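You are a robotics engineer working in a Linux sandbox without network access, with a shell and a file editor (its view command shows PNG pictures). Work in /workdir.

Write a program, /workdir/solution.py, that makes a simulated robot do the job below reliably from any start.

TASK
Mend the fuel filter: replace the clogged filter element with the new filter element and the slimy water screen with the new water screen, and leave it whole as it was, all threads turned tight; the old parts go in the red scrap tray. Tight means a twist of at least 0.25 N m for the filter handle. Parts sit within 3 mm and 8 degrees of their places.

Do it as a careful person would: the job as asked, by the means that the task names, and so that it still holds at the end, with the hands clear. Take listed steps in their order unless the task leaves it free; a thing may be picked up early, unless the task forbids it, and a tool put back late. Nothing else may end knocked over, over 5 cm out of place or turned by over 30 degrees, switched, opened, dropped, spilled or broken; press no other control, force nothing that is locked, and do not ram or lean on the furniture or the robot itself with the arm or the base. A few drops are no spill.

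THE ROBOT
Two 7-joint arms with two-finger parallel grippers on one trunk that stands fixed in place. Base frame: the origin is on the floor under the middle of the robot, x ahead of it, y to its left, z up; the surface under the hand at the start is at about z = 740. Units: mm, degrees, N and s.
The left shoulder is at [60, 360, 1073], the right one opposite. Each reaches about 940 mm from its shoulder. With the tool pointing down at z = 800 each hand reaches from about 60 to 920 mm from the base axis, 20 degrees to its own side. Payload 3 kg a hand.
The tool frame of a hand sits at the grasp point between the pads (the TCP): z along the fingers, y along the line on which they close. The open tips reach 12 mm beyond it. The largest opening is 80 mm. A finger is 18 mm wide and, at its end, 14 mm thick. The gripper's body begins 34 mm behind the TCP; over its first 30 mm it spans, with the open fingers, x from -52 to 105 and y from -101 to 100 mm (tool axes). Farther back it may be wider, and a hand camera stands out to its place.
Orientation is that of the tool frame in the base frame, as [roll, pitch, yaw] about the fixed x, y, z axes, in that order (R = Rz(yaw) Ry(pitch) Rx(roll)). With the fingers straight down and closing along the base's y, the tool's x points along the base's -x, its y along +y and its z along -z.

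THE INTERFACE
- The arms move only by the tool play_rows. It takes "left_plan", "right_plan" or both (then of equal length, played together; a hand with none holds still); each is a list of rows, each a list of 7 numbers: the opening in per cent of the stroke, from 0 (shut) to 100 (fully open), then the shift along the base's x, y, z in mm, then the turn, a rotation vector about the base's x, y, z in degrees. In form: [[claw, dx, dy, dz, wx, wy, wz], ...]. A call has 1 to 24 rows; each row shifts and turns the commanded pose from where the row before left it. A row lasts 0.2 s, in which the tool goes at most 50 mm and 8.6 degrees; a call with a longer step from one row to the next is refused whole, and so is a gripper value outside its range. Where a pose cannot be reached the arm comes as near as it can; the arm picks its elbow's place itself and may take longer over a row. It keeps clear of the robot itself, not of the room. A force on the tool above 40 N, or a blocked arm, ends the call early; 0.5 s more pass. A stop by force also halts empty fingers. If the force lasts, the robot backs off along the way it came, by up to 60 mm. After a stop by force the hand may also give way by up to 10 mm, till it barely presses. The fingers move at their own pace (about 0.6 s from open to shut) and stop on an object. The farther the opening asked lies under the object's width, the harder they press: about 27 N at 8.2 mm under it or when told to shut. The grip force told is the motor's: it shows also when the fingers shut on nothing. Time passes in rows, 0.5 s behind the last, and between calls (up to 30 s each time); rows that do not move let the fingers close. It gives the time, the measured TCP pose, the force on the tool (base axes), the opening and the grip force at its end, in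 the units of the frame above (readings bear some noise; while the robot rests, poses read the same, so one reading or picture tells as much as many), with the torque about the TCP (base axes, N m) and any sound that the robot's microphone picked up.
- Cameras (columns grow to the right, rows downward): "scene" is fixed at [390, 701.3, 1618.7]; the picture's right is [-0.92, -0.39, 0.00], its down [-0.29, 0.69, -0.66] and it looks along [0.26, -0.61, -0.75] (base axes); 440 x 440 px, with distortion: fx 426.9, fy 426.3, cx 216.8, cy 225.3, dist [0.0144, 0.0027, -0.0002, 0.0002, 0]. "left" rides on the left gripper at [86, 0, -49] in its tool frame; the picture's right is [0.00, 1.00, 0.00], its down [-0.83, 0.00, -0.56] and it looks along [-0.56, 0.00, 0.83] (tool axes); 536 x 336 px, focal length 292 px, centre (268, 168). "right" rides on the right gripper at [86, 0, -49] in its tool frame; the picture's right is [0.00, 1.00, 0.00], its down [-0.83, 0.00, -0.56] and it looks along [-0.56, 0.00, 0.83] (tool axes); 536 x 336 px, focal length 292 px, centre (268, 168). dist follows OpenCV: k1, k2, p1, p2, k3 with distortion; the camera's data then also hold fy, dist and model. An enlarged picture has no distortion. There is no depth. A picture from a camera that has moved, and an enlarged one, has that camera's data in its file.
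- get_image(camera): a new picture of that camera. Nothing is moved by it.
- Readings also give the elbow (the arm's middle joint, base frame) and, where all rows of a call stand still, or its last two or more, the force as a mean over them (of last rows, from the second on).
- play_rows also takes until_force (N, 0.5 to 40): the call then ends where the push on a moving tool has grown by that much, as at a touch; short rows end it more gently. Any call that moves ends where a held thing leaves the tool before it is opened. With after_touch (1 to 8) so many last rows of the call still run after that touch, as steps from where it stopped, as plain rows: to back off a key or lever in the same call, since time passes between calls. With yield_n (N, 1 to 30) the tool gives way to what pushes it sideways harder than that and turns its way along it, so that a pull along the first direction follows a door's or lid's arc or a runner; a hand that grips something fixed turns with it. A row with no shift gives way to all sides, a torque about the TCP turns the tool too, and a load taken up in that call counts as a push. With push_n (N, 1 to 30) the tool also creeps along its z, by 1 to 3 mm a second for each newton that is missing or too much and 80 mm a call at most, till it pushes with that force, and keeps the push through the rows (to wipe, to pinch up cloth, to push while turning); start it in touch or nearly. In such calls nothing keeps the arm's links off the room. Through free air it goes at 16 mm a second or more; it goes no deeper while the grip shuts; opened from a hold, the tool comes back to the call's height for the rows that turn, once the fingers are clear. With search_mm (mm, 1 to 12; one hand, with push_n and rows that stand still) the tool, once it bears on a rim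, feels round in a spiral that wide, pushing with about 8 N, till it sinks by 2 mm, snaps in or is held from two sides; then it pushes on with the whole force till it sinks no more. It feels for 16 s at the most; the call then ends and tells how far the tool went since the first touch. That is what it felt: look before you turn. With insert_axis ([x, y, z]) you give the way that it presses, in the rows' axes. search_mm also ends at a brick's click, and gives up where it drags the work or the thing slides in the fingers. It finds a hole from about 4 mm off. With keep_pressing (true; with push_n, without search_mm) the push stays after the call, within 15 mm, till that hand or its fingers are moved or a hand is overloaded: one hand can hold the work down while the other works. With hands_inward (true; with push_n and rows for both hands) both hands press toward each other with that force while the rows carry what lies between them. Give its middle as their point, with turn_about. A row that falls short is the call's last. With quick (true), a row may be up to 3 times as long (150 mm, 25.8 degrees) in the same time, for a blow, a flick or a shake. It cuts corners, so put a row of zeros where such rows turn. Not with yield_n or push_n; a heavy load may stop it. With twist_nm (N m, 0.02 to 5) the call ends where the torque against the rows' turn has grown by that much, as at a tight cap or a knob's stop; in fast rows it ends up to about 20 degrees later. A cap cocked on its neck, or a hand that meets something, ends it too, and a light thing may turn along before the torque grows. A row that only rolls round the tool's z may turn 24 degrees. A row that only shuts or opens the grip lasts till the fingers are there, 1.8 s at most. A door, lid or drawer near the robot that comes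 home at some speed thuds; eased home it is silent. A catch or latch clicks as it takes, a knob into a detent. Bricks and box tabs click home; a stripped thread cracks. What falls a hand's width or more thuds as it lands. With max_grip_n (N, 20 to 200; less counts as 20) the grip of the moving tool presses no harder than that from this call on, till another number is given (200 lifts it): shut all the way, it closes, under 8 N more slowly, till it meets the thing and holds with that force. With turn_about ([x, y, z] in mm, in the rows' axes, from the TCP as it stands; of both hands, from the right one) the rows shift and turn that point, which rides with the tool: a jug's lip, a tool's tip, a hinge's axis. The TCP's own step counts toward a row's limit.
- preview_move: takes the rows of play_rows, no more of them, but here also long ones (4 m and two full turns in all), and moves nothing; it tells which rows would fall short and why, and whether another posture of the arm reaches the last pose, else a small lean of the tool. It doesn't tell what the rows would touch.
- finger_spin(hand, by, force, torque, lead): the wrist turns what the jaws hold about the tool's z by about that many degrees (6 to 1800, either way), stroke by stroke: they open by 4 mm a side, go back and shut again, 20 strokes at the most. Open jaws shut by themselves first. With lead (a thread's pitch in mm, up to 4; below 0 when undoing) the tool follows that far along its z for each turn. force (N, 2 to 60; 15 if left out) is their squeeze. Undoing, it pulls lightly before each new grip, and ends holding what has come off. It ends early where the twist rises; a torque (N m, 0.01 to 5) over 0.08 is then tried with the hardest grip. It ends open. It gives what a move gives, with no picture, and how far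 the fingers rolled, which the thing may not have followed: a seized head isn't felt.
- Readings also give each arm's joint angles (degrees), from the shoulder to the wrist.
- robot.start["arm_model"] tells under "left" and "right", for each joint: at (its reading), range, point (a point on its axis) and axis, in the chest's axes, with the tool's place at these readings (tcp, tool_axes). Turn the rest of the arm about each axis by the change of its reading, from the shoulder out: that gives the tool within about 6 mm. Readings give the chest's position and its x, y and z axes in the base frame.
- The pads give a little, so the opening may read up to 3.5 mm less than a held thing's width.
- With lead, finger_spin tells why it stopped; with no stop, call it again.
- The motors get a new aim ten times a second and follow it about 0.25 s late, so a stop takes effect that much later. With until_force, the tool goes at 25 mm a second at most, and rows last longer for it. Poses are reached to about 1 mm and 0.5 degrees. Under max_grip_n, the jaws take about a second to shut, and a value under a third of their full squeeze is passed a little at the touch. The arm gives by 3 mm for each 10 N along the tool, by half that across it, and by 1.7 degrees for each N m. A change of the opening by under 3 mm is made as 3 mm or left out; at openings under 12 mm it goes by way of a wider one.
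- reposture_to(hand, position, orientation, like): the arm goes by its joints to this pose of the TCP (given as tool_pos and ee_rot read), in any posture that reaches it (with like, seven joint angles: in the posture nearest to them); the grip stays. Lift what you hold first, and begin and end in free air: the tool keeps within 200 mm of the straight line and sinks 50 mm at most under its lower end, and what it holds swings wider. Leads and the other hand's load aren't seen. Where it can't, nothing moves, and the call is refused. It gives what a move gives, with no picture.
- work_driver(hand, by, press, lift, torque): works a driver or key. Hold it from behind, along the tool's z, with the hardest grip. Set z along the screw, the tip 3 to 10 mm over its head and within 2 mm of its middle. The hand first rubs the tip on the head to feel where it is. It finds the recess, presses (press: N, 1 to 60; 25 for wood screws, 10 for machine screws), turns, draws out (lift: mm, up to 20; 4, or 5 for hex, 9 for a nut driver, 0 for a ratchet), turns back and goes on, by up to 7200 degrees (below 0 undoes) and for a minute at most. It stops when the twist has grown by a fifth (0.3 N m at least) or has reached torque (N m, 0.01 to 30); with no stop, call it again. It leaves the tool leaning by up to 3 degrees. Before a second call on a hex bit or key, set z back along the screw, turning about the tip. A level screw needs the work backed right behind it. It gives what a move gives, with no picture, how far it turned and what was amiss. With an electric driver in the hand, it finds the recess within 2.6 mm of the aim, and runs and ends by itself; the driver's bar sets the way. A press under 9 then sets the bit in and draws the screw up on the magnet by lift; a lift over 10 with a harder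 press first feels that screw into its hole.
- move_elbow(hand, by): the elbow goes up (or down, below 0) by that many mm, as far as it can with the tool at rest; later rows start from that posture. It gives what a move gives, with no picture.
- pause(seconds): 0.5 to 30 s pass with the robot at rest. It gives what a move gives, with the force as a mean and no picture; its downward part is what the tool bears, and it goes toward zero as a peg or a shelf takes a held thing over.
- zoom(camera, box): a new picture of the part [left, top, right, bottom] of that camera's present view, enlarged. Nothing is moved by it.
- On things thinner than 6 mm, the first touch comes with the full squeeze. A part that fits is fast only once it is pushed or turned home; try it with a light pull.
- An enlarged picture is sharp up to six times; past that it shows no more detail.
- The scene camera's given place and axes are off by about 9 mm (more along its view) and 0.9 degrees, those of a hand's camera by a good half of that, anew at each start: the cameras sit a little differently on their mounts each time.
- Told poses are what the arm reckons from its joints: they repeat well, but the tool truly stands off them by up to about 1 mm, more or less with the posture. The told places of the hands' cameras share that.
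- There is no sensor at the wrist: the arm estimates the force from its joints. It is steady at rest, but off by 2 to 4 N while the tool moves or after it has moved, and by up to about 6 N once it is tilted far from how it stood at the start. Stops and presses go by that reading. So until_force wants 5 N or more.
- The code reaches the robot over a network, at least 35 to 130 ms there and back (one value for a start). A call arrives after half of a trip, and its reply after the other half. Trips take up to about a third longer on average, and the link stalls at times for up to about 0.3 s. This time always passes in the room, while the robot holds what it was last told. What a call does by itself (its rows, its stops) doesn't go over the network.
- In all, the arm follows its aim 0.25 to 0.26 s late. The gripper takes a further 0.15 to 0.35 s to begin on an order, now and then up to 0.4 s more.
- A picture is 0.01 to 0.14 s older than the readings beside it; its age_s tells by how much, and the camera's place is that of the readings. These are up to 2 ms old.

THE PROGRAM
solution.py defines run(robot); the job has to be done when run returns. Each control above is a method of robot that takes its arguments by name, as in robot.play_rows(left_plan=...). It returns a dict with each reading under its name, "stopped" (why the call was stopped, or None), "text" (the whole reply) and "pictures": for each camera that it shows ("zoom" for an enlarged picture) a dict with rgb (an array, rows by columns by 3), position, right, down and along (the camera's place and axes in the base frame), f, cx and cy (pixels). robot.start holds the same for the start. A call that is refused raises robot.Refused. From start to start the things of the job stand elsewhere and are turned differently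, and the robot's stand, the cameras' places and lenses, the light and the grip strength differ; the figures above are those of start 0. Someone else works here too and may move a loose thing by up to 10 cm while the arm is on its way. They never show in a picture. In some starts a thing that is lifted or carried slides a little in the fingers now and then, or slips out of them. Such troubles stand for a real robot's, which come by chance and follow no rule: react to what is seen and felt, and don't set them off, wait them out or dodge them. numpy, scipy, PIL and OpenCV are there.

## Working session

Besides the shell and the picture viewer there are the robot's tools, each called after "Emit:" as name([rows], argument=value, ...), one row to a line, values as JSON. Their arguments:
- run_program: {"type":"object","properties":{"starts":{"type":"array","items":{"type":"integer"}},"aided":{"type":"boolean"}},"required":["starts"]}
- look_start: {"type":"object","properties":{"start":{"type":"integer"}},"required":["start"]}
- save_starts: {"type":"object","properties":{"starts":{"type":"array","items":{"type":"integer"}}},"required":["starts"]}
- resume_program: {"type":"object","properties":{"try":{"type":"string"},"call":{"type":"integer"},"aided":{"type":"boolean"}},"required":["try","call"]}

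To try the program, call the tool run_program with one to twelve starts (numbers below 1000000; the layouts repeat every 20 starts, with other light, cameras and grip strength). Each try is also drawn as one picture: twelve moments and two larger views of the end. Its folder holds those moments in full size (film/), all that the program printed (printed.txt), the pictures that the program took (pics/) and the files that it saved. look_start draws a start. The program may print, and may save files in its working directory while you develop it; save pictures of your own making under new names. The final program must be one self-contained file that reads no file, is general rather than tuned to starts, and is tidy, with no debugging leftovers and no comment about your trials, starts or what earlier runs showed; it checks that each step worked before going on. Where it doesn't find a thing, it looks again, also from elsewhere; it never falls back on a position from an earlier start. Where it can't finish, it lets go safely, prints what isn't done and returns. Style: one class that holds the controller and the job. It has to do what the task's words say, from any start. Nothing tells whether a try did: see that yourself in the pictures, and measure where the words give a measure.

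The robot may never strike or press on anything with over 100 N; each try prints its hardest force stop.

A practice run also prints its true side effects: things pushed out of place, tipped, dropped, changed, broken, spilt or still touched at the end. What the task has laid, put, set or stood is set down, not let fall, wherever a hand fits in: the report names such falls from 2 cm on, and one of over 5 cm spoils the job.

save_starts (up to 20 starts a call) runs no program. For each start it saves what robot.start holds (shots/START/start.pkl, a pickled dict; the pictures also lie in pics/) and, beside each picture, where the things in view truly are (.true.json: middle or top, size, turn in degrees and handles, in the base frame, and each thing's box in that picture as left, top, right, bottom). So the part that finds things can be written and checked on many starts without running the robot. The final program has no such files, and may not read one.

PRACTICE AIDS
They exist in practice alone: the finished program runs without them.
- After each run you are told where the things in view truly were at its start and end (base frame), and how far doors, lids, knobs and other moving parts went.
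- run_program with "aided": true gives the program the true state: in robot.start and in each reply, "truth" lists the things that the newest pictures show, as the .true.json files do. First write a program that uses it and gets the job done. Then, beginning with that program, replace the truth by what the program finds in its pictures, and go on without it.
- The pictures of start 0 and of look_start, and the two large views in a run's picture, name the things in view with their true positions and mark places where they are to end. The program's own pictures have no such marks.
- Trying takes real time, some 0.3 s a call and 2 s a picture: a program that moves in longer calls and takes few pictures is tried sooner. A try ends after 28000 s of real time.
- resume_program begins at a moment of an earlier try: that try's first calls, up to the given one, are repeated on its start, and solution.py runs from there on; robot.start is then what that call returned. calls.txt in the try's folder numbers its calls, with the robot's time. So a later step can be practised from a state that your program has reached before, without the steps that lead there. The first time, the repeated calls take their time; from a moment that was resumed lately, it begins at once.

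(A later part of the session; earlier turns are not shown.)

```bash
cd /workdir; ls; ls src dev runs; wc -l src/*.py; cat src/a_geometry.py src/b_models.py
```

```text
dev
pics
runs
shots
solution.py
src
start0
dev:
_all.py
base.py
base2.py
build.py
cal.pkl
cal.py
cal2.pkl
cal_v2.pkl
cases.pkl
col.py
collect.py
collect2.py
dims.py
dims2.py
ed.py
exp012.py
kin.py
lib.py
log.py
m.png
m2.png
map.py
mkset.py
mont.py
poses.pkl
raw.pkl
rec.py
res.pkl
scenesA.png
scenesB.png
src_v1
src_v2
src_v3
st.py
stats.py
t.py
t2.py
tab.py
tfind.py
theld.py
torture.py
tplan.out
tplan.py
tset.py
tune.py

runs:
002_start1
003_start5
004_start5
005_start5
006_start25
007_start5
008_start5
009_start5
010_start12
010_start25
010_start4
010_start5
010_start6
010_start7
011_start7
012_start7
013_start2
013_start3
013_start8
013_start9
014_start0
014_start3
015_start20
015_start21
015_start22
015_start23
015_start24
015_start25
015_start26
015_start27
015_start28
015_start29
015_start30
015_start31
016_start31
016_start32
016_start33
016_start34
016_start35
016_start36
016_start37
016_start38
016_start39
017_start28
018_start20
018_start25
019_start20
019_start23
019_start25
019_start34
020_start40
020_start41
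020_start42
020_start43
020_start44
020_start45
020_start46
020_start47
020_start48
020_start49
020_start50
020_start51
021_start52
021_start53
021_start54
021_start55
021_start56
021_start57
021_start58
021_start59
021_start60
021_start63
021_start65
021_start67
022_start61
022_start62
022_start64
022_start66
022_start68
022_start69
022_start70
022_start71
022_start73
022_start74
022_start76
022_start77

src:
a_geometry.py
b_models.py
c_vision.py
d_arms.py
e_job.py
  219 src/a_geometry.py
  131 src/b_models.py
  314 src/c_vision.py
  147 src/d_arms.py
  744 src/e_job.py
 1555 total
"""Mends the fuel filter: a new water screen and a new element go in, the old ones go to the scrap tray.

Every thing is a small model of boxes and cylinders.  The models are fitted to the edges in the hand
cameras' pictures, and the same models keep the planned moves clear of the things.  Units are mm,
degrees and N; a pose is a 4 x 4 matrix.
"""
import contextlib
import functools
import itertools
from types import SimpleNamespace as Record

import cv2
import numpy as np
from scipy.ndimage import map_coordinates
from scipy.spatial.transform import Rotation


# ---------------------------------------------------------------------------------------------- poses

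def shift(x=0.0, y=0.0, z=0.0):
    pose = np.eye(4)
    pose[:3, 3] = x, y, z
    return pose


def motion(step):
    """The pose of a six-vector: a shift and a rotation vector."""
    pose = shift(*step[:3])
    pose[:3, :3] = cv2.Rodrigues(np.radians(np.array(step[3:], float)))[0]
    return pose


def turn(x=0.0, y=0.0, z=0.0):
    return motion([0, 0, 0, x, y, z])


def apply(pose, points):
    return points @ np.swapaxes(pose[..., :3, :3], -1, -2) + pose[..., None, :3, 3]


def inverse(pose):
    return np.linalg.inv(pose)


def difference(start, end):
    """The shift and the rotation vector, both in base axes, that lead from one pose to another."""
    spin = Rotation.from_matrix(end[..., :3, :3] @ np.swapaxes(start[..., :3, :3], -1, -2))
    return np.concatenate([end[..., :3, 3] - start[..., :3, 3], spin.as_rotvec(degrees=True)], -1)


def moved(pose, step):
    """The pose after a shift and a turn about its own origin, both in base axes."""
    result = turn(*step[3:]) @ pose
    result[:3, 3] = pose[:3, 3] + step[:3]
    return result


def at_height(pose, z):
    return shift(z=z - pose[2, 3]) @ pose


def between(start, end, mm, degrees):
    """Poses along the straight way from start to end, no farther apart than given."""
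    step = difference(start, end)
    count = int(np.ceil(max(np.linalg.norm(step[:3]) / mm, np.linalg.norm(step[3:]) / degrees, 1e-3)))
    return [moved(start, step * (i + 1) / count) for i in range(count)]


def along(way, mm, degrees):
    """Poses from a way's first to its last, no farther apart than given."""
    return np.array([way[0]] + [pose for leg in itertools.pairwise(way) for pose in between(*leg, mm, degrees)])


def gap(first, second):
    return np.linalg.norm(first[:3, 3] - second[:3, 3])


def apart(first, second):
    """How much two poses differ, in mm and degrees alike."""
    return np.linalg.norm(difference(first, second))


def tilt_of(pose):
    return np.degrees(np.arccos(np.clip(pose[2, 2], -1, 1)))


def rolled(start, end):
    """How far a pose is turned about the z axis of another, between -90 and 270 degrees."""
    x, y, _ = start[:3, :3].T @ end[:3, 0]
    return (np.degrees(np.arctan2(y, x)) + 90) % 360 - 90


def lattice(step, x=0.0, y=0.0, z=0.0):
    """Points a step apart round the origin, out to the given distances."""
    lines = [step * np.arange(-(reach // step), reach // step + 1) for reach in (x, y, z)]
    return np.stack(np.meshgrid(*lines, indexing="ij"), -1).reshape(-1, 3)


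def best_apart(points, costs, spacing, count):
    """The indices of the cheapest points that keep some way from each other."""
    chosen, costs = [], np.array(costs, float)
    while len(chosen) < count and np.isfinite(costs).any():
        chosen.append(np.argmin(costs))
        costs[np.linalg.norm(points - points[chosen[-1]], axis=1) < spacing] = np.inf
    return chosen


# --------------------------------------------------------------------------------------------- solids

def box(x, y, z, frame=np.eye(4), colour=None, drawn=True, opaque=True, rounded=False, bore=0):
    """A solid between three pairs of bounds.  Its edges are looked for in pictures if it is `drawn`."""
    low, high = np.transpose([x, y, z]).astype(float)
    solid = Record(frame=np.eye(4), half=(high - low) / 2, rounded=rounded, bore=bore, colour=colour, drawn=drawn,
                   opaque=opaque)
    solid.marks = skin([solid], solid.half.max() / 2.5)
    solid.frame = frame @ shift(*(low + high) / 2)
    return solid


def cylinder(radius, z, frame=np.eye(4), **looks):
    return box((-radius, radius), (-radius, radius), z, frame, rounded=True, **looks)


def placed(shape, pose, grow=0.0):
    return [Record(**dict(vars(s), frame=pose @ s.frame, half=s.half + grow)) for s in shape]


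def distance(solid, points):
    """Signed distance of points from a solid."""
    local = np.abs((points - solid.frame[:3, 3]) @ solid.frame[:3, :3])
    if solid.rounded:
        out = np.stack([np.hypot(local[..., 0], local[..., 1]), local[..., 2]], -1) - solid.half[1:]
    else:
        out = local - solid.half
    return np.linalg.norm(np.maximum(out, 0), axis=-1) + np.minimum(out.max(-1), 0)


def skin(shape, step):
    """Points on the surface of a shape, about a step apart."""
    clouds = []
    for solid in shape:
        x, y, z = (np.linspace(-h, h, int(2 * h / step) + 2) for h in solid.half)
        if solid.rounded:
            angles = np.linspace(0, 2 * np.pi, int(2 * np.pi * x[-1] / step) + 6, endpoint=False)
            circle = np.c_[np.cos(angles), np.sin(angles)]
            levels = [(x[-1], level) for level in z] + [(r, end) for r in x[:-1] if r >= solid.bore for end in z[[0, -1]]]
            points = np.vstack([np.c_[circle * r, np.full(len(circle), level)] for r, level in levels])
        else:
            points = np.stack(np.meshgrid(x, y, z), -1).reshape(-1, 3)
            points = points[np.isclose(np.abs(points), solid.half).any(1)]
        clouds.append(apply(solid.frame, points))
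    return np.vstack(clouds)


def collides(cloud, poses, solids):
    """For each pose, whether it brings a point of the cloud into one of the solids."""
    points = apply(np.asarray(poses), cloud)
    low, high = points.min(1), points.max(1)
    hit = np.zeros(len(points), bool)
    for solid in solids:
        middle, reach = solid.frame[:3, 3], np.abs(solid.frame[:3, :3]) @ solid.half
        near = np.flatnonzero(~hit & (low < middle + reach).all(1) & (high > middle - reach).all(1))
        which, point = np.nonzero(np.abs(points[near, :, 2] - middle[2]) < reach[2])
        hit[near[which[distance(solid, points[near[which], point]) < 0]]] = True
    return hit


def hidden(shape, points, eye, grow=-0.3):
    """Which points cannot be seen from the eye because the shape is in the way."""
    result = np.zeros(len(points), bool)
    for solid in shape:
        half = solid.half + grow
        if not solid.opaque or half.min() <= 0:
            continue
        start = (points - solid.frame[:3, 3]) @ solid.frame[:3, :3]
        way = (eye - points) @ solid.frame[:3, :3] + 1e-9
        ends = np.sort([(-half - start) / way, (half - start) / way], 0)
        enter, leave = np.maximum(ends[0].max(1), 0), np.minimum(ends[1].min(1), 1)
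        if solid.rounded:
            speed = (way[:, :2] ** 2).sum(1)
            middle = -(start[:, :2] * way[:, :2]).sum(1) / speed
            width = np.sqrt(np.maximum(middle ** 2 - ((start[:, :2] ** 2).sum(1) - half[0] ** 2) / speed, 0))
            enter, leave = np.maximum(enter, middle - width), np.minimum(leave, middle + width)
            widest = np.max([np.hypot(*(start + share[:, None] * way)[:, :2].T) for share in (enter, leave)], 0)
            leave[widest < solid.bore - grow] = 0
        result |= enter < leave
    return result


def outline(shape, eye, step):
    """Points on the rims, corners and flanks of a shape that the eye sees, their lines' directions and solids."""
    points, ways, owners = [], [], []
    for index, solid in enumerate(shape):
        if not solid.drawn:
            continue
        half, lines, local = solid.half, [], []
        if solid.rounded:
            for radius, z in itertools.product({half[0], solid.bore} - {0}, {-half[2], half[2]}):
                angles = np.linspace(0, 2 * np.pi, int(2 * np.pi * radius / step) + 4, endpoint=False)
                circle = np.c_[np.cos(angles), np.sin(angles), 0 * angles]
                local.append((circle * radius + [0, 0, z], circle[:, [1, 0, 2]] * [-1, 1, 0]))
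            x, y, _ = (eye - solid.frame[:3, 3]) @ solid.frame[:3, :3]
            if np.hypot(x, y) > half[0]:
                flanks = np.arctan2(y, x) + np.array([-1, 1]) * np.arccos(half[0] / np.hypot(x, y))
                lines = [(half * [np.cos(a), np.sin(a), 0], 2) for a in flanks]
        else:
            lines = [(half * np.roll([0, a, b], axis), axis) for axis in range(3) for a in (-1, 1) for b in (-1, 1)]
        for middle, axis in lines:
            count = int(2 * half[axis] / step)
            way = np.tile(np.eye(3)[axis], (count, 1))
            local.append((middle + way * (np.arange(count)[:, None] - (count - 1) / 2) * step, way))
        points += [apply(solid.frame, p) for p, _ in local]
        ways += [w @ solid.frame[:3, :3].T for _, w in local]
        owners += [index] * sum(len(p) for p, _ in local)
    points, ways = np.vstack(points), np.vstack(ways)
    seen = ~hidden(shape, points, eye)
    return points[seen], ways[seen], np.array(owners)[seen]


# --------------------------------------------------------------------------------------------- models

SIDES = {"left": 1, "right": -1}
TABLE_HEIGHT = 740.0
POST_TOP = 174.0
TRAY_FLOOR = 4.0
REACH = 1020.0
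PITCH = 1.5
THREAD_LENGTH = 6.5
ALL_ROUND = range(0, 360, 15)
RIGHTING = (0, 20, -20, 35, 45, 60, 70, -35, -45, -60)
TOPPLING = (90, 110, -110, 120, -120, 135, -135, 155, -155)

FILTER, TRAY, LEAFLET = "filter", "scrap tray", "leaflet"
HANDLE, COVER, SPRING = "filter handle", "filter cover", "spring plate"
OLD_ELEMENT, NEW_ELEMENT = "clogged filter element", "new filter element"
OLD_SCREEN, NEW_SCREEN = "slimy water screen", "new water screen"
POST, ASIDE = "post", "table"


def grips(level, width, leans, azimuths=ALL_ROUND):
    """Ways to pinch a part at a level of its axis, the best first.  A positive lean raises the camera."""
    return [Record(level=level, width=width, lean=lean, azimuths=azimuths) for lean in leans]


def thing(shape, good, grain=8, tilts=(0,), wobble=20, period=0, headings=(), seat=None, seat_lean=None, usual=(),
          spare=()):
    """A model with its origin under its middle.

    It is sought in steps of `grain`, and a right fit reaches a likeness of about `good`.  It can rest at the
    `tilts`, to which it falls back from `wobble` degrees off.  It looks the same after a turn by `period` (0 if
    it is round), and it is turned any way unless `headings` are given.  On the post it sits at `seat`, where the
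    hand may have to lean by `seat_lean`.  It is taken with the `usual` grips, or else with the `spare` ones.
    """
    cloud = skin(shape, grain)
    return Record(shape=shape, cloud=cloud, middle=np.array([0, 0, cloud[:, 2].max() / 2]), good=good, grain=grain,
                  size=np.linalg.norm(np.ptp(cloud, axis=0)), tilts=tilts, wobble=wobble, period=period,
                  headings=headings, seat=seat, seat_lean=seat_lean, usual=list(usual), spare=list(spare))


def element(cap, paper):
    shape = [cylinder(28, (0, 2), colour=cap, bore=7), cylinder(27.5, (2, 54), colour=paper, bore=7),
             cylinder(28, (54, 56), colour=cap, bore=7)]
    return thing(shape, 0.65, tilts=(0, 90), seat=66, usual=grips(46, 55, (50, 55, 60, 65)),
                 spare=grips(46, 55, RIGHTING) + grips(28, 55, TOPPLING[:3]))


def screen(colour, leans):
    return thing([cylinder(27, (0, 24), colour=colour, bore=7)], 0.65, tilts=(0, 90), seat=42, seat_lean=70,
                 usual=grips(21, 53, leans), spare=grips(17, 53, RIGHTING) + grips(12, 53, TOPPLING[:3]), wobble=30)


PIPE = shift(z=24) @ turn(x=90)
MODELS = {
    FILTER: thing([box((-54.5, 54.5), (-66, 66), (0, 6.5), colour="dark"), cylinder(43, (6.5, 49)),
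                   cylinder(37, (49, 49)), cylinder(6, (49, 160)), cylinder(4.8, (160, POST_TOP)),
                   cylinder(11, (-66, 66), PIPE, drawn=False), cylinder(8, (66, 77), PIPE, colour="red"),
                   cylinder(8, (-77, -66), PIPE, colour="red"),
                   cylinder(9, (49.5, 57), shift(z=18) @ turn(y=-90), colour="yellow")], 0.4, grain=12, period=360),
    TRAY: thing([box((-95, 95), (-65, 65), (0, TRAY_FLOOR), colour="red")]
                + [box((-100, 100), y, (0, 35), colour="red") for y in ((-70, -65), (65, 70))]
                + [box(x, (-70, 70), (0, 35), colour="red") for x in ((-100, -95), (95, 100))],
                0.45, grain=20, period=180),
    LEAFLET: thing([box((0, 3), (-210, 210), (0, 297), shift(x=-96) @ turn(y=27), colour="foreign"),
                    box((-20, 96), (-210, 210), (0, 140), drawn=False)],
                   0.75, grain=30, period=360, headings=range(-40, 41, 10)),
    HANDLE: thing([cylinder(10.7, (0, 27.5), colour="yellow"),
                   cylinder(5, (-29.5, 29.5), shift(z=22) @ turn(y=90), colour="yellow")],
                  0.55, grain=6, tilts=(0, 90, 180), period=180, seat=161, usual=grips(18, 22, (0,), (0, 180)),
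                  spare=grips(22, 60, RIGHTING + TOPPLING, (90, 270))),
    COVER: thing([cylinder(36, (0, 12), colour="dark", bore=32.3), cylinder(35.6, (11, 99), opaque=False),
                  cylinder(14.6, (100, 118.3), colour="dark", bore=6.7)],
                 0.5, tilts=(0, 90, 180), seat=42, usual=grips(117.5, 32, (0,)) + grips(118.5, 32, (-10, 10)),
                 spare=grips(114, 32, RIGHTING[1:]) + grips(60, 71, TOPPLING[:3]) + grips(10, 71, TOPPLING[3:])),
    SPRING: thing([cylinder(20, (0, 2.5), colour="steel", bore=6.5),
                   cylinder(12.2, (2.5, 17.6), colour="steel", bore=10.8)],
                  0.5, grain=6, tilts=(0, 116, 180), seat=122, usual=grips(20, 25, (0, -10, 10)), wobble=45,
                  spare=grips(19, 25, RIGHTING[1:4]) + grips(1.5, 40, (90, 100, -70, -80, 0, 180, 155, -135))),
    OLD_ELEMENT: element("dark", "dark"),
    NEW_ELEMENT: element("white", "foreign"),
    OLD_SCREEN: screen("dark", (25, 30)),
    NEW_SCREEN: screen("yellow", (50, 45, 65)),
}
WRIST = 207.0
LENS = shift(86, 0, -49) @ turn(y=-34)
HAND_BODY = [box((-22, 22), (-102, 102), (-45, -34)), box((-32, 32), (-102, 102), (-100, -45)),
             box((-52, -32), (-15, 15), (-85, -45)), box((32, 92), (-8, 8), (-95, -68)),
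             box((-12, 12), (-12, 12), (-30, -6), LENS), cylinder(48, (-WRIST, -100))]
PAD_FACES = [box((8.9, 9), y, (-6, 9.1), colour="dark") for y in ((-49.3, -40), (40, 49.3))]


def fingers(opening):
    return [box((-x, x), (opening / 2, opening / 2 + thickness), z, turn(z=side))
            for x, thickness, z in ((9, 14, (-8, 12)), (10.5, 26, (-34, -8))) for side in (0, 180)]


@functools.cache
def hand_cloud(opening):
    return np.vstack([skin(HAND_BODY, 10), skin(fingers(opening), 6)])


def opening_for(grip):
    return min(80, grip.width + 22)


def middle_of(model, pose):
    return pose[:3, :3] @ model.middle + pose[:3, 3]


def resting(model, attitude, spot):
    """The pose of a thing that is turned as given, with its middle over the spot and its foot on it."""
    x, y, _ = middle_of(model, attitude)
    return shift(*spot) @ shift(-x, -y, -apply(attitude, model.cloud)[:, 2].min()) @ attitude


def nearest_alike(model, pose, other):
    """Of the poses in which a thing looks as it does in `pose`, the one that is turned most like the other."""
    angle = rolled(pose, other)
    return pose @ turn(z=model.period * round(angle / model.period) if model.period else angle)


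def attitudes(model, step, tilts=None):
    """The ways in which a thing can rest, a step apart.  One with two like ends lies with its top to the robot."""
    results = []
    for tilt in tilts or model.tilts:
        first = 180 if tilt == 90 and 180 not in model.tilts else 0
        headings = model.headings or range(first, 360 if tilt % 180 else model.period or 1, step)
        results += [turn(z=heading) @ turn(x=tilt) for heading in headings]
    return results
```

```bash
cd /workdir; cat src/c_vision.py
```

```text
# --------------------------------------------------------------------------------------------- vision

# How far a fit may shift and turn a thing, by where it is.
ON_TABLE = [8, 8, 0.1, 0.03, 0.03, 10]
ON_POST = [0.5, 0.5, 4, 0.3, 0.3, 10]
ASKEW = [3, 3, 4, 4, 4, 10]


def ramp(value, low, high):
    return np.clip((value - low) / (high - low), 0, 1)


def log_colours(picture):
    """Blueness, redness and lightness of every pixel, as logarithms."""
    red, green, blue = np.moveaxis(np.log(cv2.GaussianBlur(picture["rgb"].astype(np.float32), (0, 0), 1) + 8), -1, 0)
    return np.stack([blue - red, red - green, green])


def table_tone(picture):
    """The colour of the blue table, as this camera renders it."""
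    colours = log_colours(picture)
    return np.median(colours[:, colours[0] >= np.percentile(colours[0], 65)], axis=1)


def make_view(hand, tool, picture, tone, mount, blinds):
    """A picture with its camera, its colour classes and the solids that ride in front of the lens."""
    camera = shift(*picture["position"])
    camera[:3, :3] = Rotation.from_matrix(np.c_[picture["right"], picture["down"], picture["along"]]).as_matrix()
    red, green, blue = np.moveaxis(picture["rgb"].astype(np.float32), -1, 0)
    level = (red + green + blue) / 3 + 20
    image = 120 * np.dstack([np.log(level), 1.5 * (blue - red) / level, (1.5 * green - 0.75 * (red + blue)) / level])
    blueness, redness, light = log_colours(picture) - tone[:, None, None]
    around = cv2.medianBlur(np.uint8(np.clip(128 + 60 * light[::4, ::4], 0, 255)), 21).astype(np.float32)
    contrast = light - (cv2.resize(around, light.shape[::-1]) - 128) / 60
    warmth = -blueness - redness
    is_red = ramp(redness - warmth, 0.12, 0.3) * ramp(redness, 0.3, 0.45)
    foreign = ramp(-blueness, 0.16, 0.3) * (1 - is_red)
    unlike = np.maximum(foreign, ramp(-contrast, 0.6, 0.9) * (1 - is_red))
    colours = dict(foreign=foreign, red=is_red, plain=1 - unlike - is_red, dark=unlike * ramp(-light, -0.3, 0.1),
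                   yellow=ramp(warmth, 0.42, 0.65) * ramp(light, -1.3, -0.9),
                   white=foreign * ramp(-warmth, -0.6, -0.45) * ramp(light, -0.3, 0.1),
                   steel=np.maximum(ramp(-blueness, 0.1, 0.22), ramp(np.abs(contrast), 0.25, 0.5)) * (1 - is_red))
    return Record(hand=hand, tool=tool, camera=camera @ mount, centre=np.array([picture["cx"], picture["cy"]]) - 0.5,
                  f=picture["f"], image=image, colours=colours, blinds=blinds, blurred={})


def project(view, points, camera=None):
    """The pixels of points; points behind the lens land far outside the picture."""
    camera = view.camera if camera is None else camera
    local = (points - camera[:3, 3]) @ camera[:3, :3]
    return np.where(local[..., 2:] > 20, view.centre + view.f * local[..., :2] / np.maximum(local[..., 2:], 20), -1e4)


def in_picture(view, pixels, border=2):
    return ((pixels >= border) & (pixels <= np.array(view.image.shape[1::-1]) - 1 - border)).all(-1)


def pick(image, pixels):
    """The image's values at the nearest pixels."""
    column, row = np.moveaxis(np.rint(pixels).astype(int), -1, 0)
    return image[np.clip(row, 0, image.shape[0] - 1), np.clip(column, 0, image.shape[1] - 1)]


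def blurred(view, sigma):
    if sigma not in view.blurred:
        view.blurred[sigma] = cv2.GaussianBlur(view.image, (0, 0), sigma)
    return view.blurred[sigma]


def in_sight(view, points, others):
    return in_picture(view, project(view, points)) & ~hidden(view.blinds + others, points, view.camera[:3, 3], 0.5)


def share_seen(view, model, pose, others):
    """How much of the side that a thing turns to the camera is in the view."""
    front = model.cloud[~hidden(model.shape, model.cloud, (inverse(pose) @ view.camera)[:3, 3])]
    return in_sight(view, apply(pose, front), others).sum() / max(len(front), 1)


def seen_enough(views, model, pose, others):
    """1 if a view shows nearly all of a thing, else less."""
    return ramp(max(share_seen(view, model, pose, others) for view in views), 0, 0.85)


def pixels_per_mm(view, point):
    return view.f / np.linalg.norm(point - view.camera[:3, 3])


def seen_outline(view, shape, others, spacing):
    """The points of a shape's outline that a view shows, some pixels apart, and the share of it that they make up."""
    points, ways, owners = outline(shape, view.camera[:3, 3], spacing / pixels_per_mm(view, shape[0].frame[:3, 3]))
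    seen = in_sight(view, points, others)
    pixels = project(view, points[seen])
    ahead = project(view, points[seen] + 0.1 * ways[seen]) - pixels
    normals = ahead[:, ::-1] * [1, -1] / (np.linalg.norm(ahead, axis=1, keepdims=True) + 1e-9)
    return Record(points=points[seen], pixels=pixels, normals=normals, owners=owners[seen],
                  share=seen.sum() / max(len(seen), 1))


def find_edges(view, pixels, normals, reach):
    """How far along each normal the likeliest edge lies, and how clear it is (0 to 1)."""
    offsets = np.arange(-reach - 1.5, reach + 1.6, 0.5)
    tangents = normals[:, ::-1] * [1, -1]
    spots = (pixels[:, None, None] + offsets[:, None, None] * normals[:, None, None]
             + np.array([-1.0, 1.0])[:, None] * tangents[:, None, None])
    image = blurred(view, 0.7)
    values = np.stack([map_coordinates(image[..., c], [spots[..., 1], spots[..., 0]], order=1, mode="nearest")
                       for c in range(3)], -1)
    profile = values.mean(2)
    across = np.linalg.norm(profile[:, 2:] - profile[:, :-2], axis=-1)
    clutter = np.linalg.norm(values[:, 2:-2, 1] - values[:, 2:-2, 0], axis=-1) / 2
    before, here, after = across[:, :-2], across[:, 1:-1], across[:, 2:]
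    clear = ramp(here - clutter, 1.5, 8) * (here >= before) * (here > after)
    best = np.argmax(clear * here ** 0.3 * np.exp(-0.5 * (offsets[2:-2] / reach) ** 2), 1)
    before, here, after, clear = (a[np.arange(len(best)), best] for a in (before, here, after, clear))
    fine = np.clip(0.25 * (after - before) / np.maximum(2 * here - before - after, 1e-6), -0.25, 0.25)
    return offsets[2:-2][best] + fine, clear


def refine(targets, spread, others):
    """The state, of about the given spread, that brings shapes onto the edges in views.

    A target is a view, a shape and a function that gives the shape's pose in that view for a state.
    """
    state, prior = np.zeros(len(spread)), 1 / np.array(spread, float) ** 2
    for reach in (5, 3, 2):
        parts = []
        for view, shape, pose_for in targets:
            now = pose_for(state)
            nudges = np.array([pose_for(state + 0.01 * unit) for unit in np.eye(len(state))]) @ inverse(now)
            line = seen_outline(view, placed(shape, now), others, 3)
            offsets, clear = find_edges(view, line.pixels, line.normals, reach)
            slopes = ((project(view, apply(nudges, line.points)) - line.pixels) * line.normals).sum(-1) / 0.01
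            parts.append(np.vstack([slopes, offsets, clear * min(2, 100 / max(len(offsets), 1))]))
        slopes, (offsets, weights) = np.split(np.hstack(parts), [-2])
        step = np.zeros(len(state))
        for _ in range(5):
            weighted = slopes * weights / (1 + (3 * (step @ slopes - offsets) / reach) ** 2)
            step = np.linalg.solve(weighted @ slopes.T + np.diag(prior), weighted @ offsets - prior * state)
        state += step
    return state


def fit(views, shape, pose, spread, others):
    """Moves a shape onto the edges in the views, by about `spread` (three shifts and three turns)."""
    return moved(pose, refine([(view, shape, functools.partial(moved, pose)) for view in views], spread, others))


def seen_marks(shape, eye):
    """For each colour of a shape, the points of that colour that face the eye."""
    marks = {}
    for solid in shape:
        if solid.colour:
            marks.setdefault(solid.colour, []).append(apply(solid.frame, solid.marks))
    marks = {colour: np.vstack(points) for colour, points in marks.items()}
    return {colour: points[~hidden(shape, points, eye)] for colour, points in marks.items()}


def likeness(views, shape, others, slack, shifts=np.zeros((1, 3))):
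    """For each shift of a shape, how well the views show its edges, to `slack` mm, and its colours (1 at best).

    An edge counts by its direction more than by its strength, so that a faint one tells and clutter tells against.
    Every solid of the shape has to show.
    """
    edges, counts, colours, share = np.zeros((len(shifts), len(shape))), np.zeros(len(shape)), {}, 0
    for view in views:
        reach = max(1.2, slack * pixels_per_mm(view, shape[0].frame[:3, 3]))
        image = blurred(view, max(1, round(reach / 2.5)))
        line = seen_outline(view, shape, others, 2 * reach)
        pixels = project(view, line.points + shifts[:, None])
        across, clutter = (((pick(image, pixels + way) - pick(image, pixels - way)) ** 2).sum(-1)
                           for way in (reach * line.normals, reach * line.normals[:, ::-1] * [1, -1]))
        owned = np.eye(len(shape))[line.owners]
        edges += (across - 2 * clutter) / (across + 2 * clutter + 16) @ owned
        counts, share = counts + owned.sum(0), max(share, line.share)
        for colour, points in seen_marks(shape, view.camera[:3, 3]).items():
            pixels = project(view, points[in_sight(view, points, others)] + shifts[:, None])
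            colours.setdefault(colour, [np.full((len(shifts), 2), 0.4)]).append(pick(view.colours[colour], pixels))
    shown = np.average(np.log(np.maximum(edges / (counts + 1), 0) + 0.05), 1, np.sqrt(counts) + 1e-9)
    tints = np.mean([np.log(np.hstack(values).mean(1)) for values in colours.values()], 0)
    return ramp(share, 0, 0.6) * np.exp(shown + tints / 3)


def best_shift(views, shape, poses, others, slack, shifts):
    """The best likeness and pose out of some poses, each tried at all the shifts."""
    scores = np.array([likeness(views, placed(shape, pose), others, slack, shifts) for pose in poses])
    which, where = np.unravel_index(scores.argmax(), scores.shape)
    return scores.max(), shift(*shifts[where]) @ poses[which]


def match(views, model, shape, poses, shifts, spread, others):
    """The best score (about 1 for a right fit) and pose of a shape, out of some poses and shifts, refined."""
    coarse = np.linalg.norm(shifts[0] - shifts[1]) if len(shifts) > 1 else 0
    starts = {}
    for pose in poses:
        starts.setdefault(round(tilt_of(pose) / 30), []).append(best_shift(views, shape, [pose], others, coarse, shifts))
    results = []
    for _, pose in itertools.chain(*(sorted(group, key=score_of)[-2:] for group in starts.values())):
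        step = coarse
        while step > 3.5:
            step /= 2
            swing = min(6, np.degrees(3 * step / model.size))
            tries = [moved(pose, np.array([0, 0, 0, 0, 0, k * swing])) for k in range(-3, 4)]
            pose = best_shift(views, shape, tries, others, step / 2, lattice(step / 2, 3 * step, 3 * step))[1]
        pose = fit(views, shape, pose, spread, others)
        results.append((likeness(views, placed(shape, pose), others, 1)[0] / model.good, pose))
    return max(results, key=score_of)


def score_of(result):
    return result[0]


def uncovered(view, solids):
    """A mask of the pixels that none of the solids covers, with a rim of zeros."""
    mask = np.pad(np.ones(np.array(view.image.shape[:2]) - 2, np.float32), 1)
    for solid in view.blinds + solids:
        pixels = project(view, apply(solid.frame, solid.marks + 3 * np.sign(solid.marks)))
        pixels = pixels[(np.abs(pixels) < 5e3).all(1)]
        if len(pixels):
            cv2.fillConvexPoly(mask, cv2.convexHull(np.int32(pixels)), 0)
    return mask


def bare_table(views, margin):
    """Points of the table top that have nothing but bare table within the margin."""
    grid = lattice(10, 500, 750) + [720, 0, TABLE_HEIGHT]
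    bare = np.max([pick(view.colours["plain"] * uncovered(view, []), project(view, grid)) for view in views], 0)
    bare = cv2.medianBlur(np.uint8(bare > 0.5).reshape(-1, 151), 3)
    labels = cv2.connectedComponents(np.uint8(cv2.distanceTransform(np.pad(bare, 1), cv2.DIST_L2, 5) > margin / 10))[1]
    labels = labels[1:-1, 1:-1].ravel()
    sizes = np.bincount(labels)
    return grid[(labels > 0) & (sizes[labels] >= 0.2 * sizes[1:].max(initial=0))]


def likely_places(views, model, shape, table, others, trust):
    """A few poses, within the span of some points of the table, where the views show a shape on plain ground.

    The function `trust` weighs the places.
    """
    if not len(table):
        return []
    inside = np.maximum(np.ptp(table, axis=0)[:2] / 2 + 30 - model.size / 5, 0)
    spots = lattice(model.grain, *inside) + (table.min(0) + table.max(0)) / 2
    masks = [uncovered(view, others) for view in views]
    eye = np.mean([view.camera[:3, 3] for view in views], 0) - spots.mean(0)

    def evidence(colour, points, where, neutral):
        points = points[::len(points) // 30 + 1] + where[:, None]
        pixels = [project(view, points) for view in views]
        seen = np.array([pick(mask, p) for mask, p in zip(masks, pixels)])
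        shown = np.array([pick(view.colours[colour], p) for view, p in zip(views, pixels)])
        return (seen * (shown - neutral)).sum((0, 2)) / (seen.sum((0, 2)) + 0.3 * points.shape[1] + 1e-6)

    def score(pose, where):
        solids = placed(shape, pose)
        marks = {colour: points for colour, points in seen_marks(solids, eye).items() if len(points)}
        ground = lattice(model.grain, model.size, model.size)
        room = np.min([distance(solid, ground) for solid in solids], 0) / model.grain
        ground = ground[(room > 0.9) & (room < 2) & ~hidden(solids, ground, eye, model.grain)]
        around = [evidence(colour, ground, where, 0) for colour in {"foreign", *marks} - {"dark", "steel"}]
        return np.mean([evidence(*mark, where, 0.35) for mark in marks.items()], 0) - 0.7 * np.max(around, 0)

    spots = spots[np.hypot(*spots[:, :2].T) < REACH + model.size / 2]
    spots = spots[evidence("plain", model.middle * [[0.2], [1], [1.8]], spots, 0.8) < 0]
    poses = [resting(model, attitude, (0, 0, 0)) for attitude in attitudes(model, 20)]
    scores = (np.array([score(pose, spots) for pose in poses]) + 0.3) * trust(spots)
    nearby, results = lattice(model.grain / 2, model.grain, model.grain), []
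    for index in best_apart(spots, -scores.max(0), 3 * model.grain, 40):
        tries = [shift(*spots[index]) @ poses[k] for k in np.argsort(-scores[:, index])[:3]]
        edges, pose = best_shift(views, shape, tries, others, model.grain / 2, nearby)
        results.append((edges * scores[:, index].max() * seen_enough(views, model, pose, others), pose))
    places = np.array([middle_of(model, pose) for _, pose in results])
    return [results[i][1] for i in best_apart(places, [-score for score, _ in results], 3 * model.grain, 4)]


def remounted(view, mount):
    return Record(**dict(vars(view), camera=view.camera @ mount))


def from_tool(view):
    """The view in the frame of the hand that carries its camera."""
    return Record(**dict(vars(view), camera=inverse(view.tool) @ view.camera, blinds=[]))


def mount_error(state, hand):
    """A hand camera's error on its mount, out of a state that begins with the filter's six numbers."""
    return motion(state.reshape(-1, 6)[1 + list(SIDES).index(hand)])


def seeming_pose(view, pose, state):
    """Where the filter, or with no pose the hand, seems to be in a view, for a state of all the errors."""
    pose = np.eye(4) if pose is None else moved(pose, state[:6])
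    return view.camera @ inverse(view.camera @ mount_error(state, view.hand)) @ pose


def calibrate(views, shape, pose):
    """The filter's score and pose and each camera's error, from views that show the filter and the open pads."""
    model, mounts = MODELS[FILTER], {}
    for hand in SIDES:
        own = [from_tool(view) for view in views if view.hand == hand]
        shifts = lattice(2, 14, 14, 24) @ LENS[:3, :3].T
        pads = match(own, model, PAD_FACES, [np.eye(4)], shifts, [2, 2, 2, 0.5, 0.05, 0.5], [])[1]
        mounts[hand] = inverse(own[0].camera) @ inverse(pads) @ own[0].camera
    for reach in (24, 0):
        now = [remounted(view, mounts[view.hand]) for view in views]
        score, pose = match(now, model, shape, [pose], lattice(4, reach, reach), ON_TABLE, [])
        targets = [(view, shape, functools.partial(seeming_pose, view, pose)) for view in now]
        targets += [(view, PAD_FACES, functools.partial(seeming_pose, view, None)) for view in map(from_tool, now)]
        state = refine(targets, ON_TABLE + [3, 3, 3, 0.5, 0.5, 0.5] * len(SIDES), [])
        pose, mounts = moved(pose, state[:6]), {hand: mounts[hand] @ mount_error(state, hand) for hand in SIDES}
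    return score, pose, mounts
```

```bash
cd /workdir; cat src/d_arms.py
```

```text
# ----------------------------------------------------------------------------------------------- arms

POSTURES = np.array([[q1, 35, q3, 95, q5, 60, q7] for q1, q3 in ((10, 10), (35, -25)) for q5 in (-100, 0, 100)
                     for q7 in (-150, -45, 60)], float)
TURN_WEIGHT = 3.5


def make_arm(start, hand):
    model = start["arm_model"][hand]
    chest = shift(*start["chest position"])
    chest[:3, :3] = Rotation.from_matrix(np.transpose(start["chest axes"])).as_matrix()
    tool = shift(*model["tcp"])
    tool[:3, :3] = Rotation.from_matrix(np.transpose(model["tool_axes"])).as_matrix()
    points, axes = np.array(model["point"]), np.array(model["axis"])
    axes /= np.linalg.norm(axes, axis=1, keepdims=True)
    twists = np.zeros((len(axes), 4, 4))
    twists[:, :3, :3] = [np.cross(np.eye(3), axis) for axis in axes]
    twists[:, :3, 3] = np.cross(points, axes)
    return Record(chest=chest, tool=tool, points=points, axes=axes, twists=twists, at=np.array(model["at"]),
                  limits=np.transpose(model["range"]) + [[4], [-4]])


def forward(arm, joints):
    """For rows of joint angles: the tool's poses, and points on and directions of the joints' axes."""
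    pose = np.tile(arm.chest, (len(joints), 1, 1))
    points, axes = [], []
    for point, axis, twist, angle in zip(arm.points, arm.axes, arm.twists, np.radians(joints - arm.at).T):
        points.append(pose[:, :3, :3] @ point + pose[:, :3, 3])
        axes.append(pose[:, :3, :3] @ axis)
        angle = angle[:, None, None]
        pose = pose @ (np.eye(4) + np.sin(angle) * twist + (1 - np.cos(angle)) * (twist @ twist))
    return pose @ arm.tool, np.stack(points, 1), np.stack(axes, 1)


def solve(arm, goals, joints, solids, rounds):
    """Joint angles for the goals, found from the given ones, and how awkward they are (infinite if no good)."""
    for done in range(rounds + 1):
        pose, points, axes = forward(arm, joints)
        error = difference(pose, goals) * np.repeat([1, TURN_WEIGHT], 3)
        if done == rounds or np.abs(error).max() < 0.5:
            break
        slopes = np.dstack([np.radians(np.cross(axes, pose[:, None, :3, 3] - points)), TURN_WEIGHT * axes])
        step = (slopes @ np.linalg.solve(slopes.swapaxes(1, 2) @ slopes + 0.05 * np.eye(6), error[..., None]))[..., 0]
        joints = np.clip(joints + step / np.maximum(1, np.abs(step).max(1, keepdims=True) / 30), *arm.limits)
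    forearm = np.linspace(points[:, 3], points[:, 4], 6)
    room = np.min([distance(solid, forearm) for solid in solids], (0, 1))
    near_limit = np.maximum(25 - np.minimum(joints - arm.limits[0], arm.limits[1] - joints), 0)
    strain = ((near_limit ** 2).sum(1) + np.maximum(65 - joints[:, 3], 0) ** 2) / 20
    strain += np.maximum(1200 - points[:, 3, 2], 0) / 10 + np.maximum(110 - room, 0) / 3
    return joints, np.where((np.abs(error).max(1) < 2) & (room > 75), strain, np.inf)


def postures_for(arm, goals, solids):
    """For each goal, joint angles from every starting posture and how awkward they are."""
    joints, strain = solve(arm, np.repeat(goals, len(POSTURES), 0), np.tile(POSTURES, (len(goals), 1)), solids, 14)
    return joints.reshape(len(goals), len(POSTURES), -1), strain.reshape(len(goals), -1)


def follow(arm, way, joints, solids):
    """The joint angles at the end of a way, for rows of angles at its start, and the worst strain on it."""
    worst = np.zeros(len(joints))
    for goal in along(way, 70, 15):
        joints, strain = solve(arm, goal, joints, solids, 5)
        worst = np.maximum(worst, strain)
        if np.isinf(worst).all():
            break
    return joints, worst


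def route(start, end, cloud, solids):
    """The lowest way up, across and down that keeps the cloud out of the solids, or None."""
    ends = start[2, 3], end[2, 3]
    for height in np.arange(min(ends), max(ends) + 250, 30):
        across = [at_height(start, max(ends[0], height)), at_height(end, max(ends[1], height))]
        if not collides(cloud, along(across, 20, 8), solids).any():
            return [start] + across + [end]
    return None


def backed(tool, share=1):
    """The tool drawn back along its fingers, and a little to the robot, till its camera faces the place it left."""
    return shift(x=12 * share * tool[2, 2]) @ tool @ shift(z=-80 * share)


def high_up(hand, tool):
    """A pose with the tool's orientation, well above the things on the hand's own side."""
    pose = tool.copy()
    pose[:3, 3] = np.array([420, 300 * SIDES[hand], 1360]) + WRIST * tool[:3, 2]
    return pose


def stand_off(tool):
    """Where a leaning hand waits before it goes over the post, so that its load does not hide it."""
    return shift(*-80 * tool[:2, 2]) @ tool


def turning_cost(start, end):
    return 0.15 * np.linalg.norm(difference(start, end)[3:])


def off_post(model, tool, height, outward):
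    """The tool's way with a part from a height on the post up to where the part is clear of it.

    A part that sits too deep for the tool's lean is held at a flatter one there.  It swivels between the pads
    near the top of the post, which keeps it upright, and a little too far and back, which leaves it loose.
    """
    clear = shift(z=POST_TOP + 14 - height) @ tool
    if model.seat_lean is None:
        return [tool, clear]
    flat = tool @ turn(y=model.seat_lean - (180 - tilt_of(tool)))
    beyond = tool @ turn(y=-5) if outward else flat @ turn(y=5)
    return [flat] + [shift(z=POST_TOP - 40 - height) @ pose for pose in (flat, beyond, tool)] + [clear]


def grasp_pose(grip, azimuth):
    return shift(z=grip.level) @ turn(z=azimuth) @ turn(y=-grip.lean) @ turn(x=180)


def levelled(tool):
    """The tool turned the least that makes its fingers close along a level line."""
    across = tool[:3, 1]
    return moved(tool, np.r_[0, 0, 0, np.degrees(np.cross(across, across * [1, 1, 0]))])


def points_down(tool):
    return tool[2, 2] < -0.3


def rise_for(tool, floor):
    """How far the tool has to rise for the hand to clear a floor."""
    return max(0, floor + 2 - apply(tool, hand_cloud(80))[:, 2].min())


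def letting_go(held, tilt):
    """The least awkward tool pose from which a held part comes to rest over the origin at a tilt, and its cost.

    Where the hand would touch the floor, it lets go of the part a little askew or a little above the floor.
    """
    model, options = MODELS[held.name], [(np.inf, None)]
    for askew in range(-model.wobble, model.wobble + 1, 5):
        tool = resting(model, turn(*(tilt + askew) * held.pose[1, :3]), (0, 0, 0)) @ inverse(held.pose)
        rise = rise_for(tool, 2)
        if rise < 10 and points_down(tool):
            options.append((1.5 * abs(askew) + 3 * rise, shift(z=rise) @ tool))
    return min(options, key=score_of)
```

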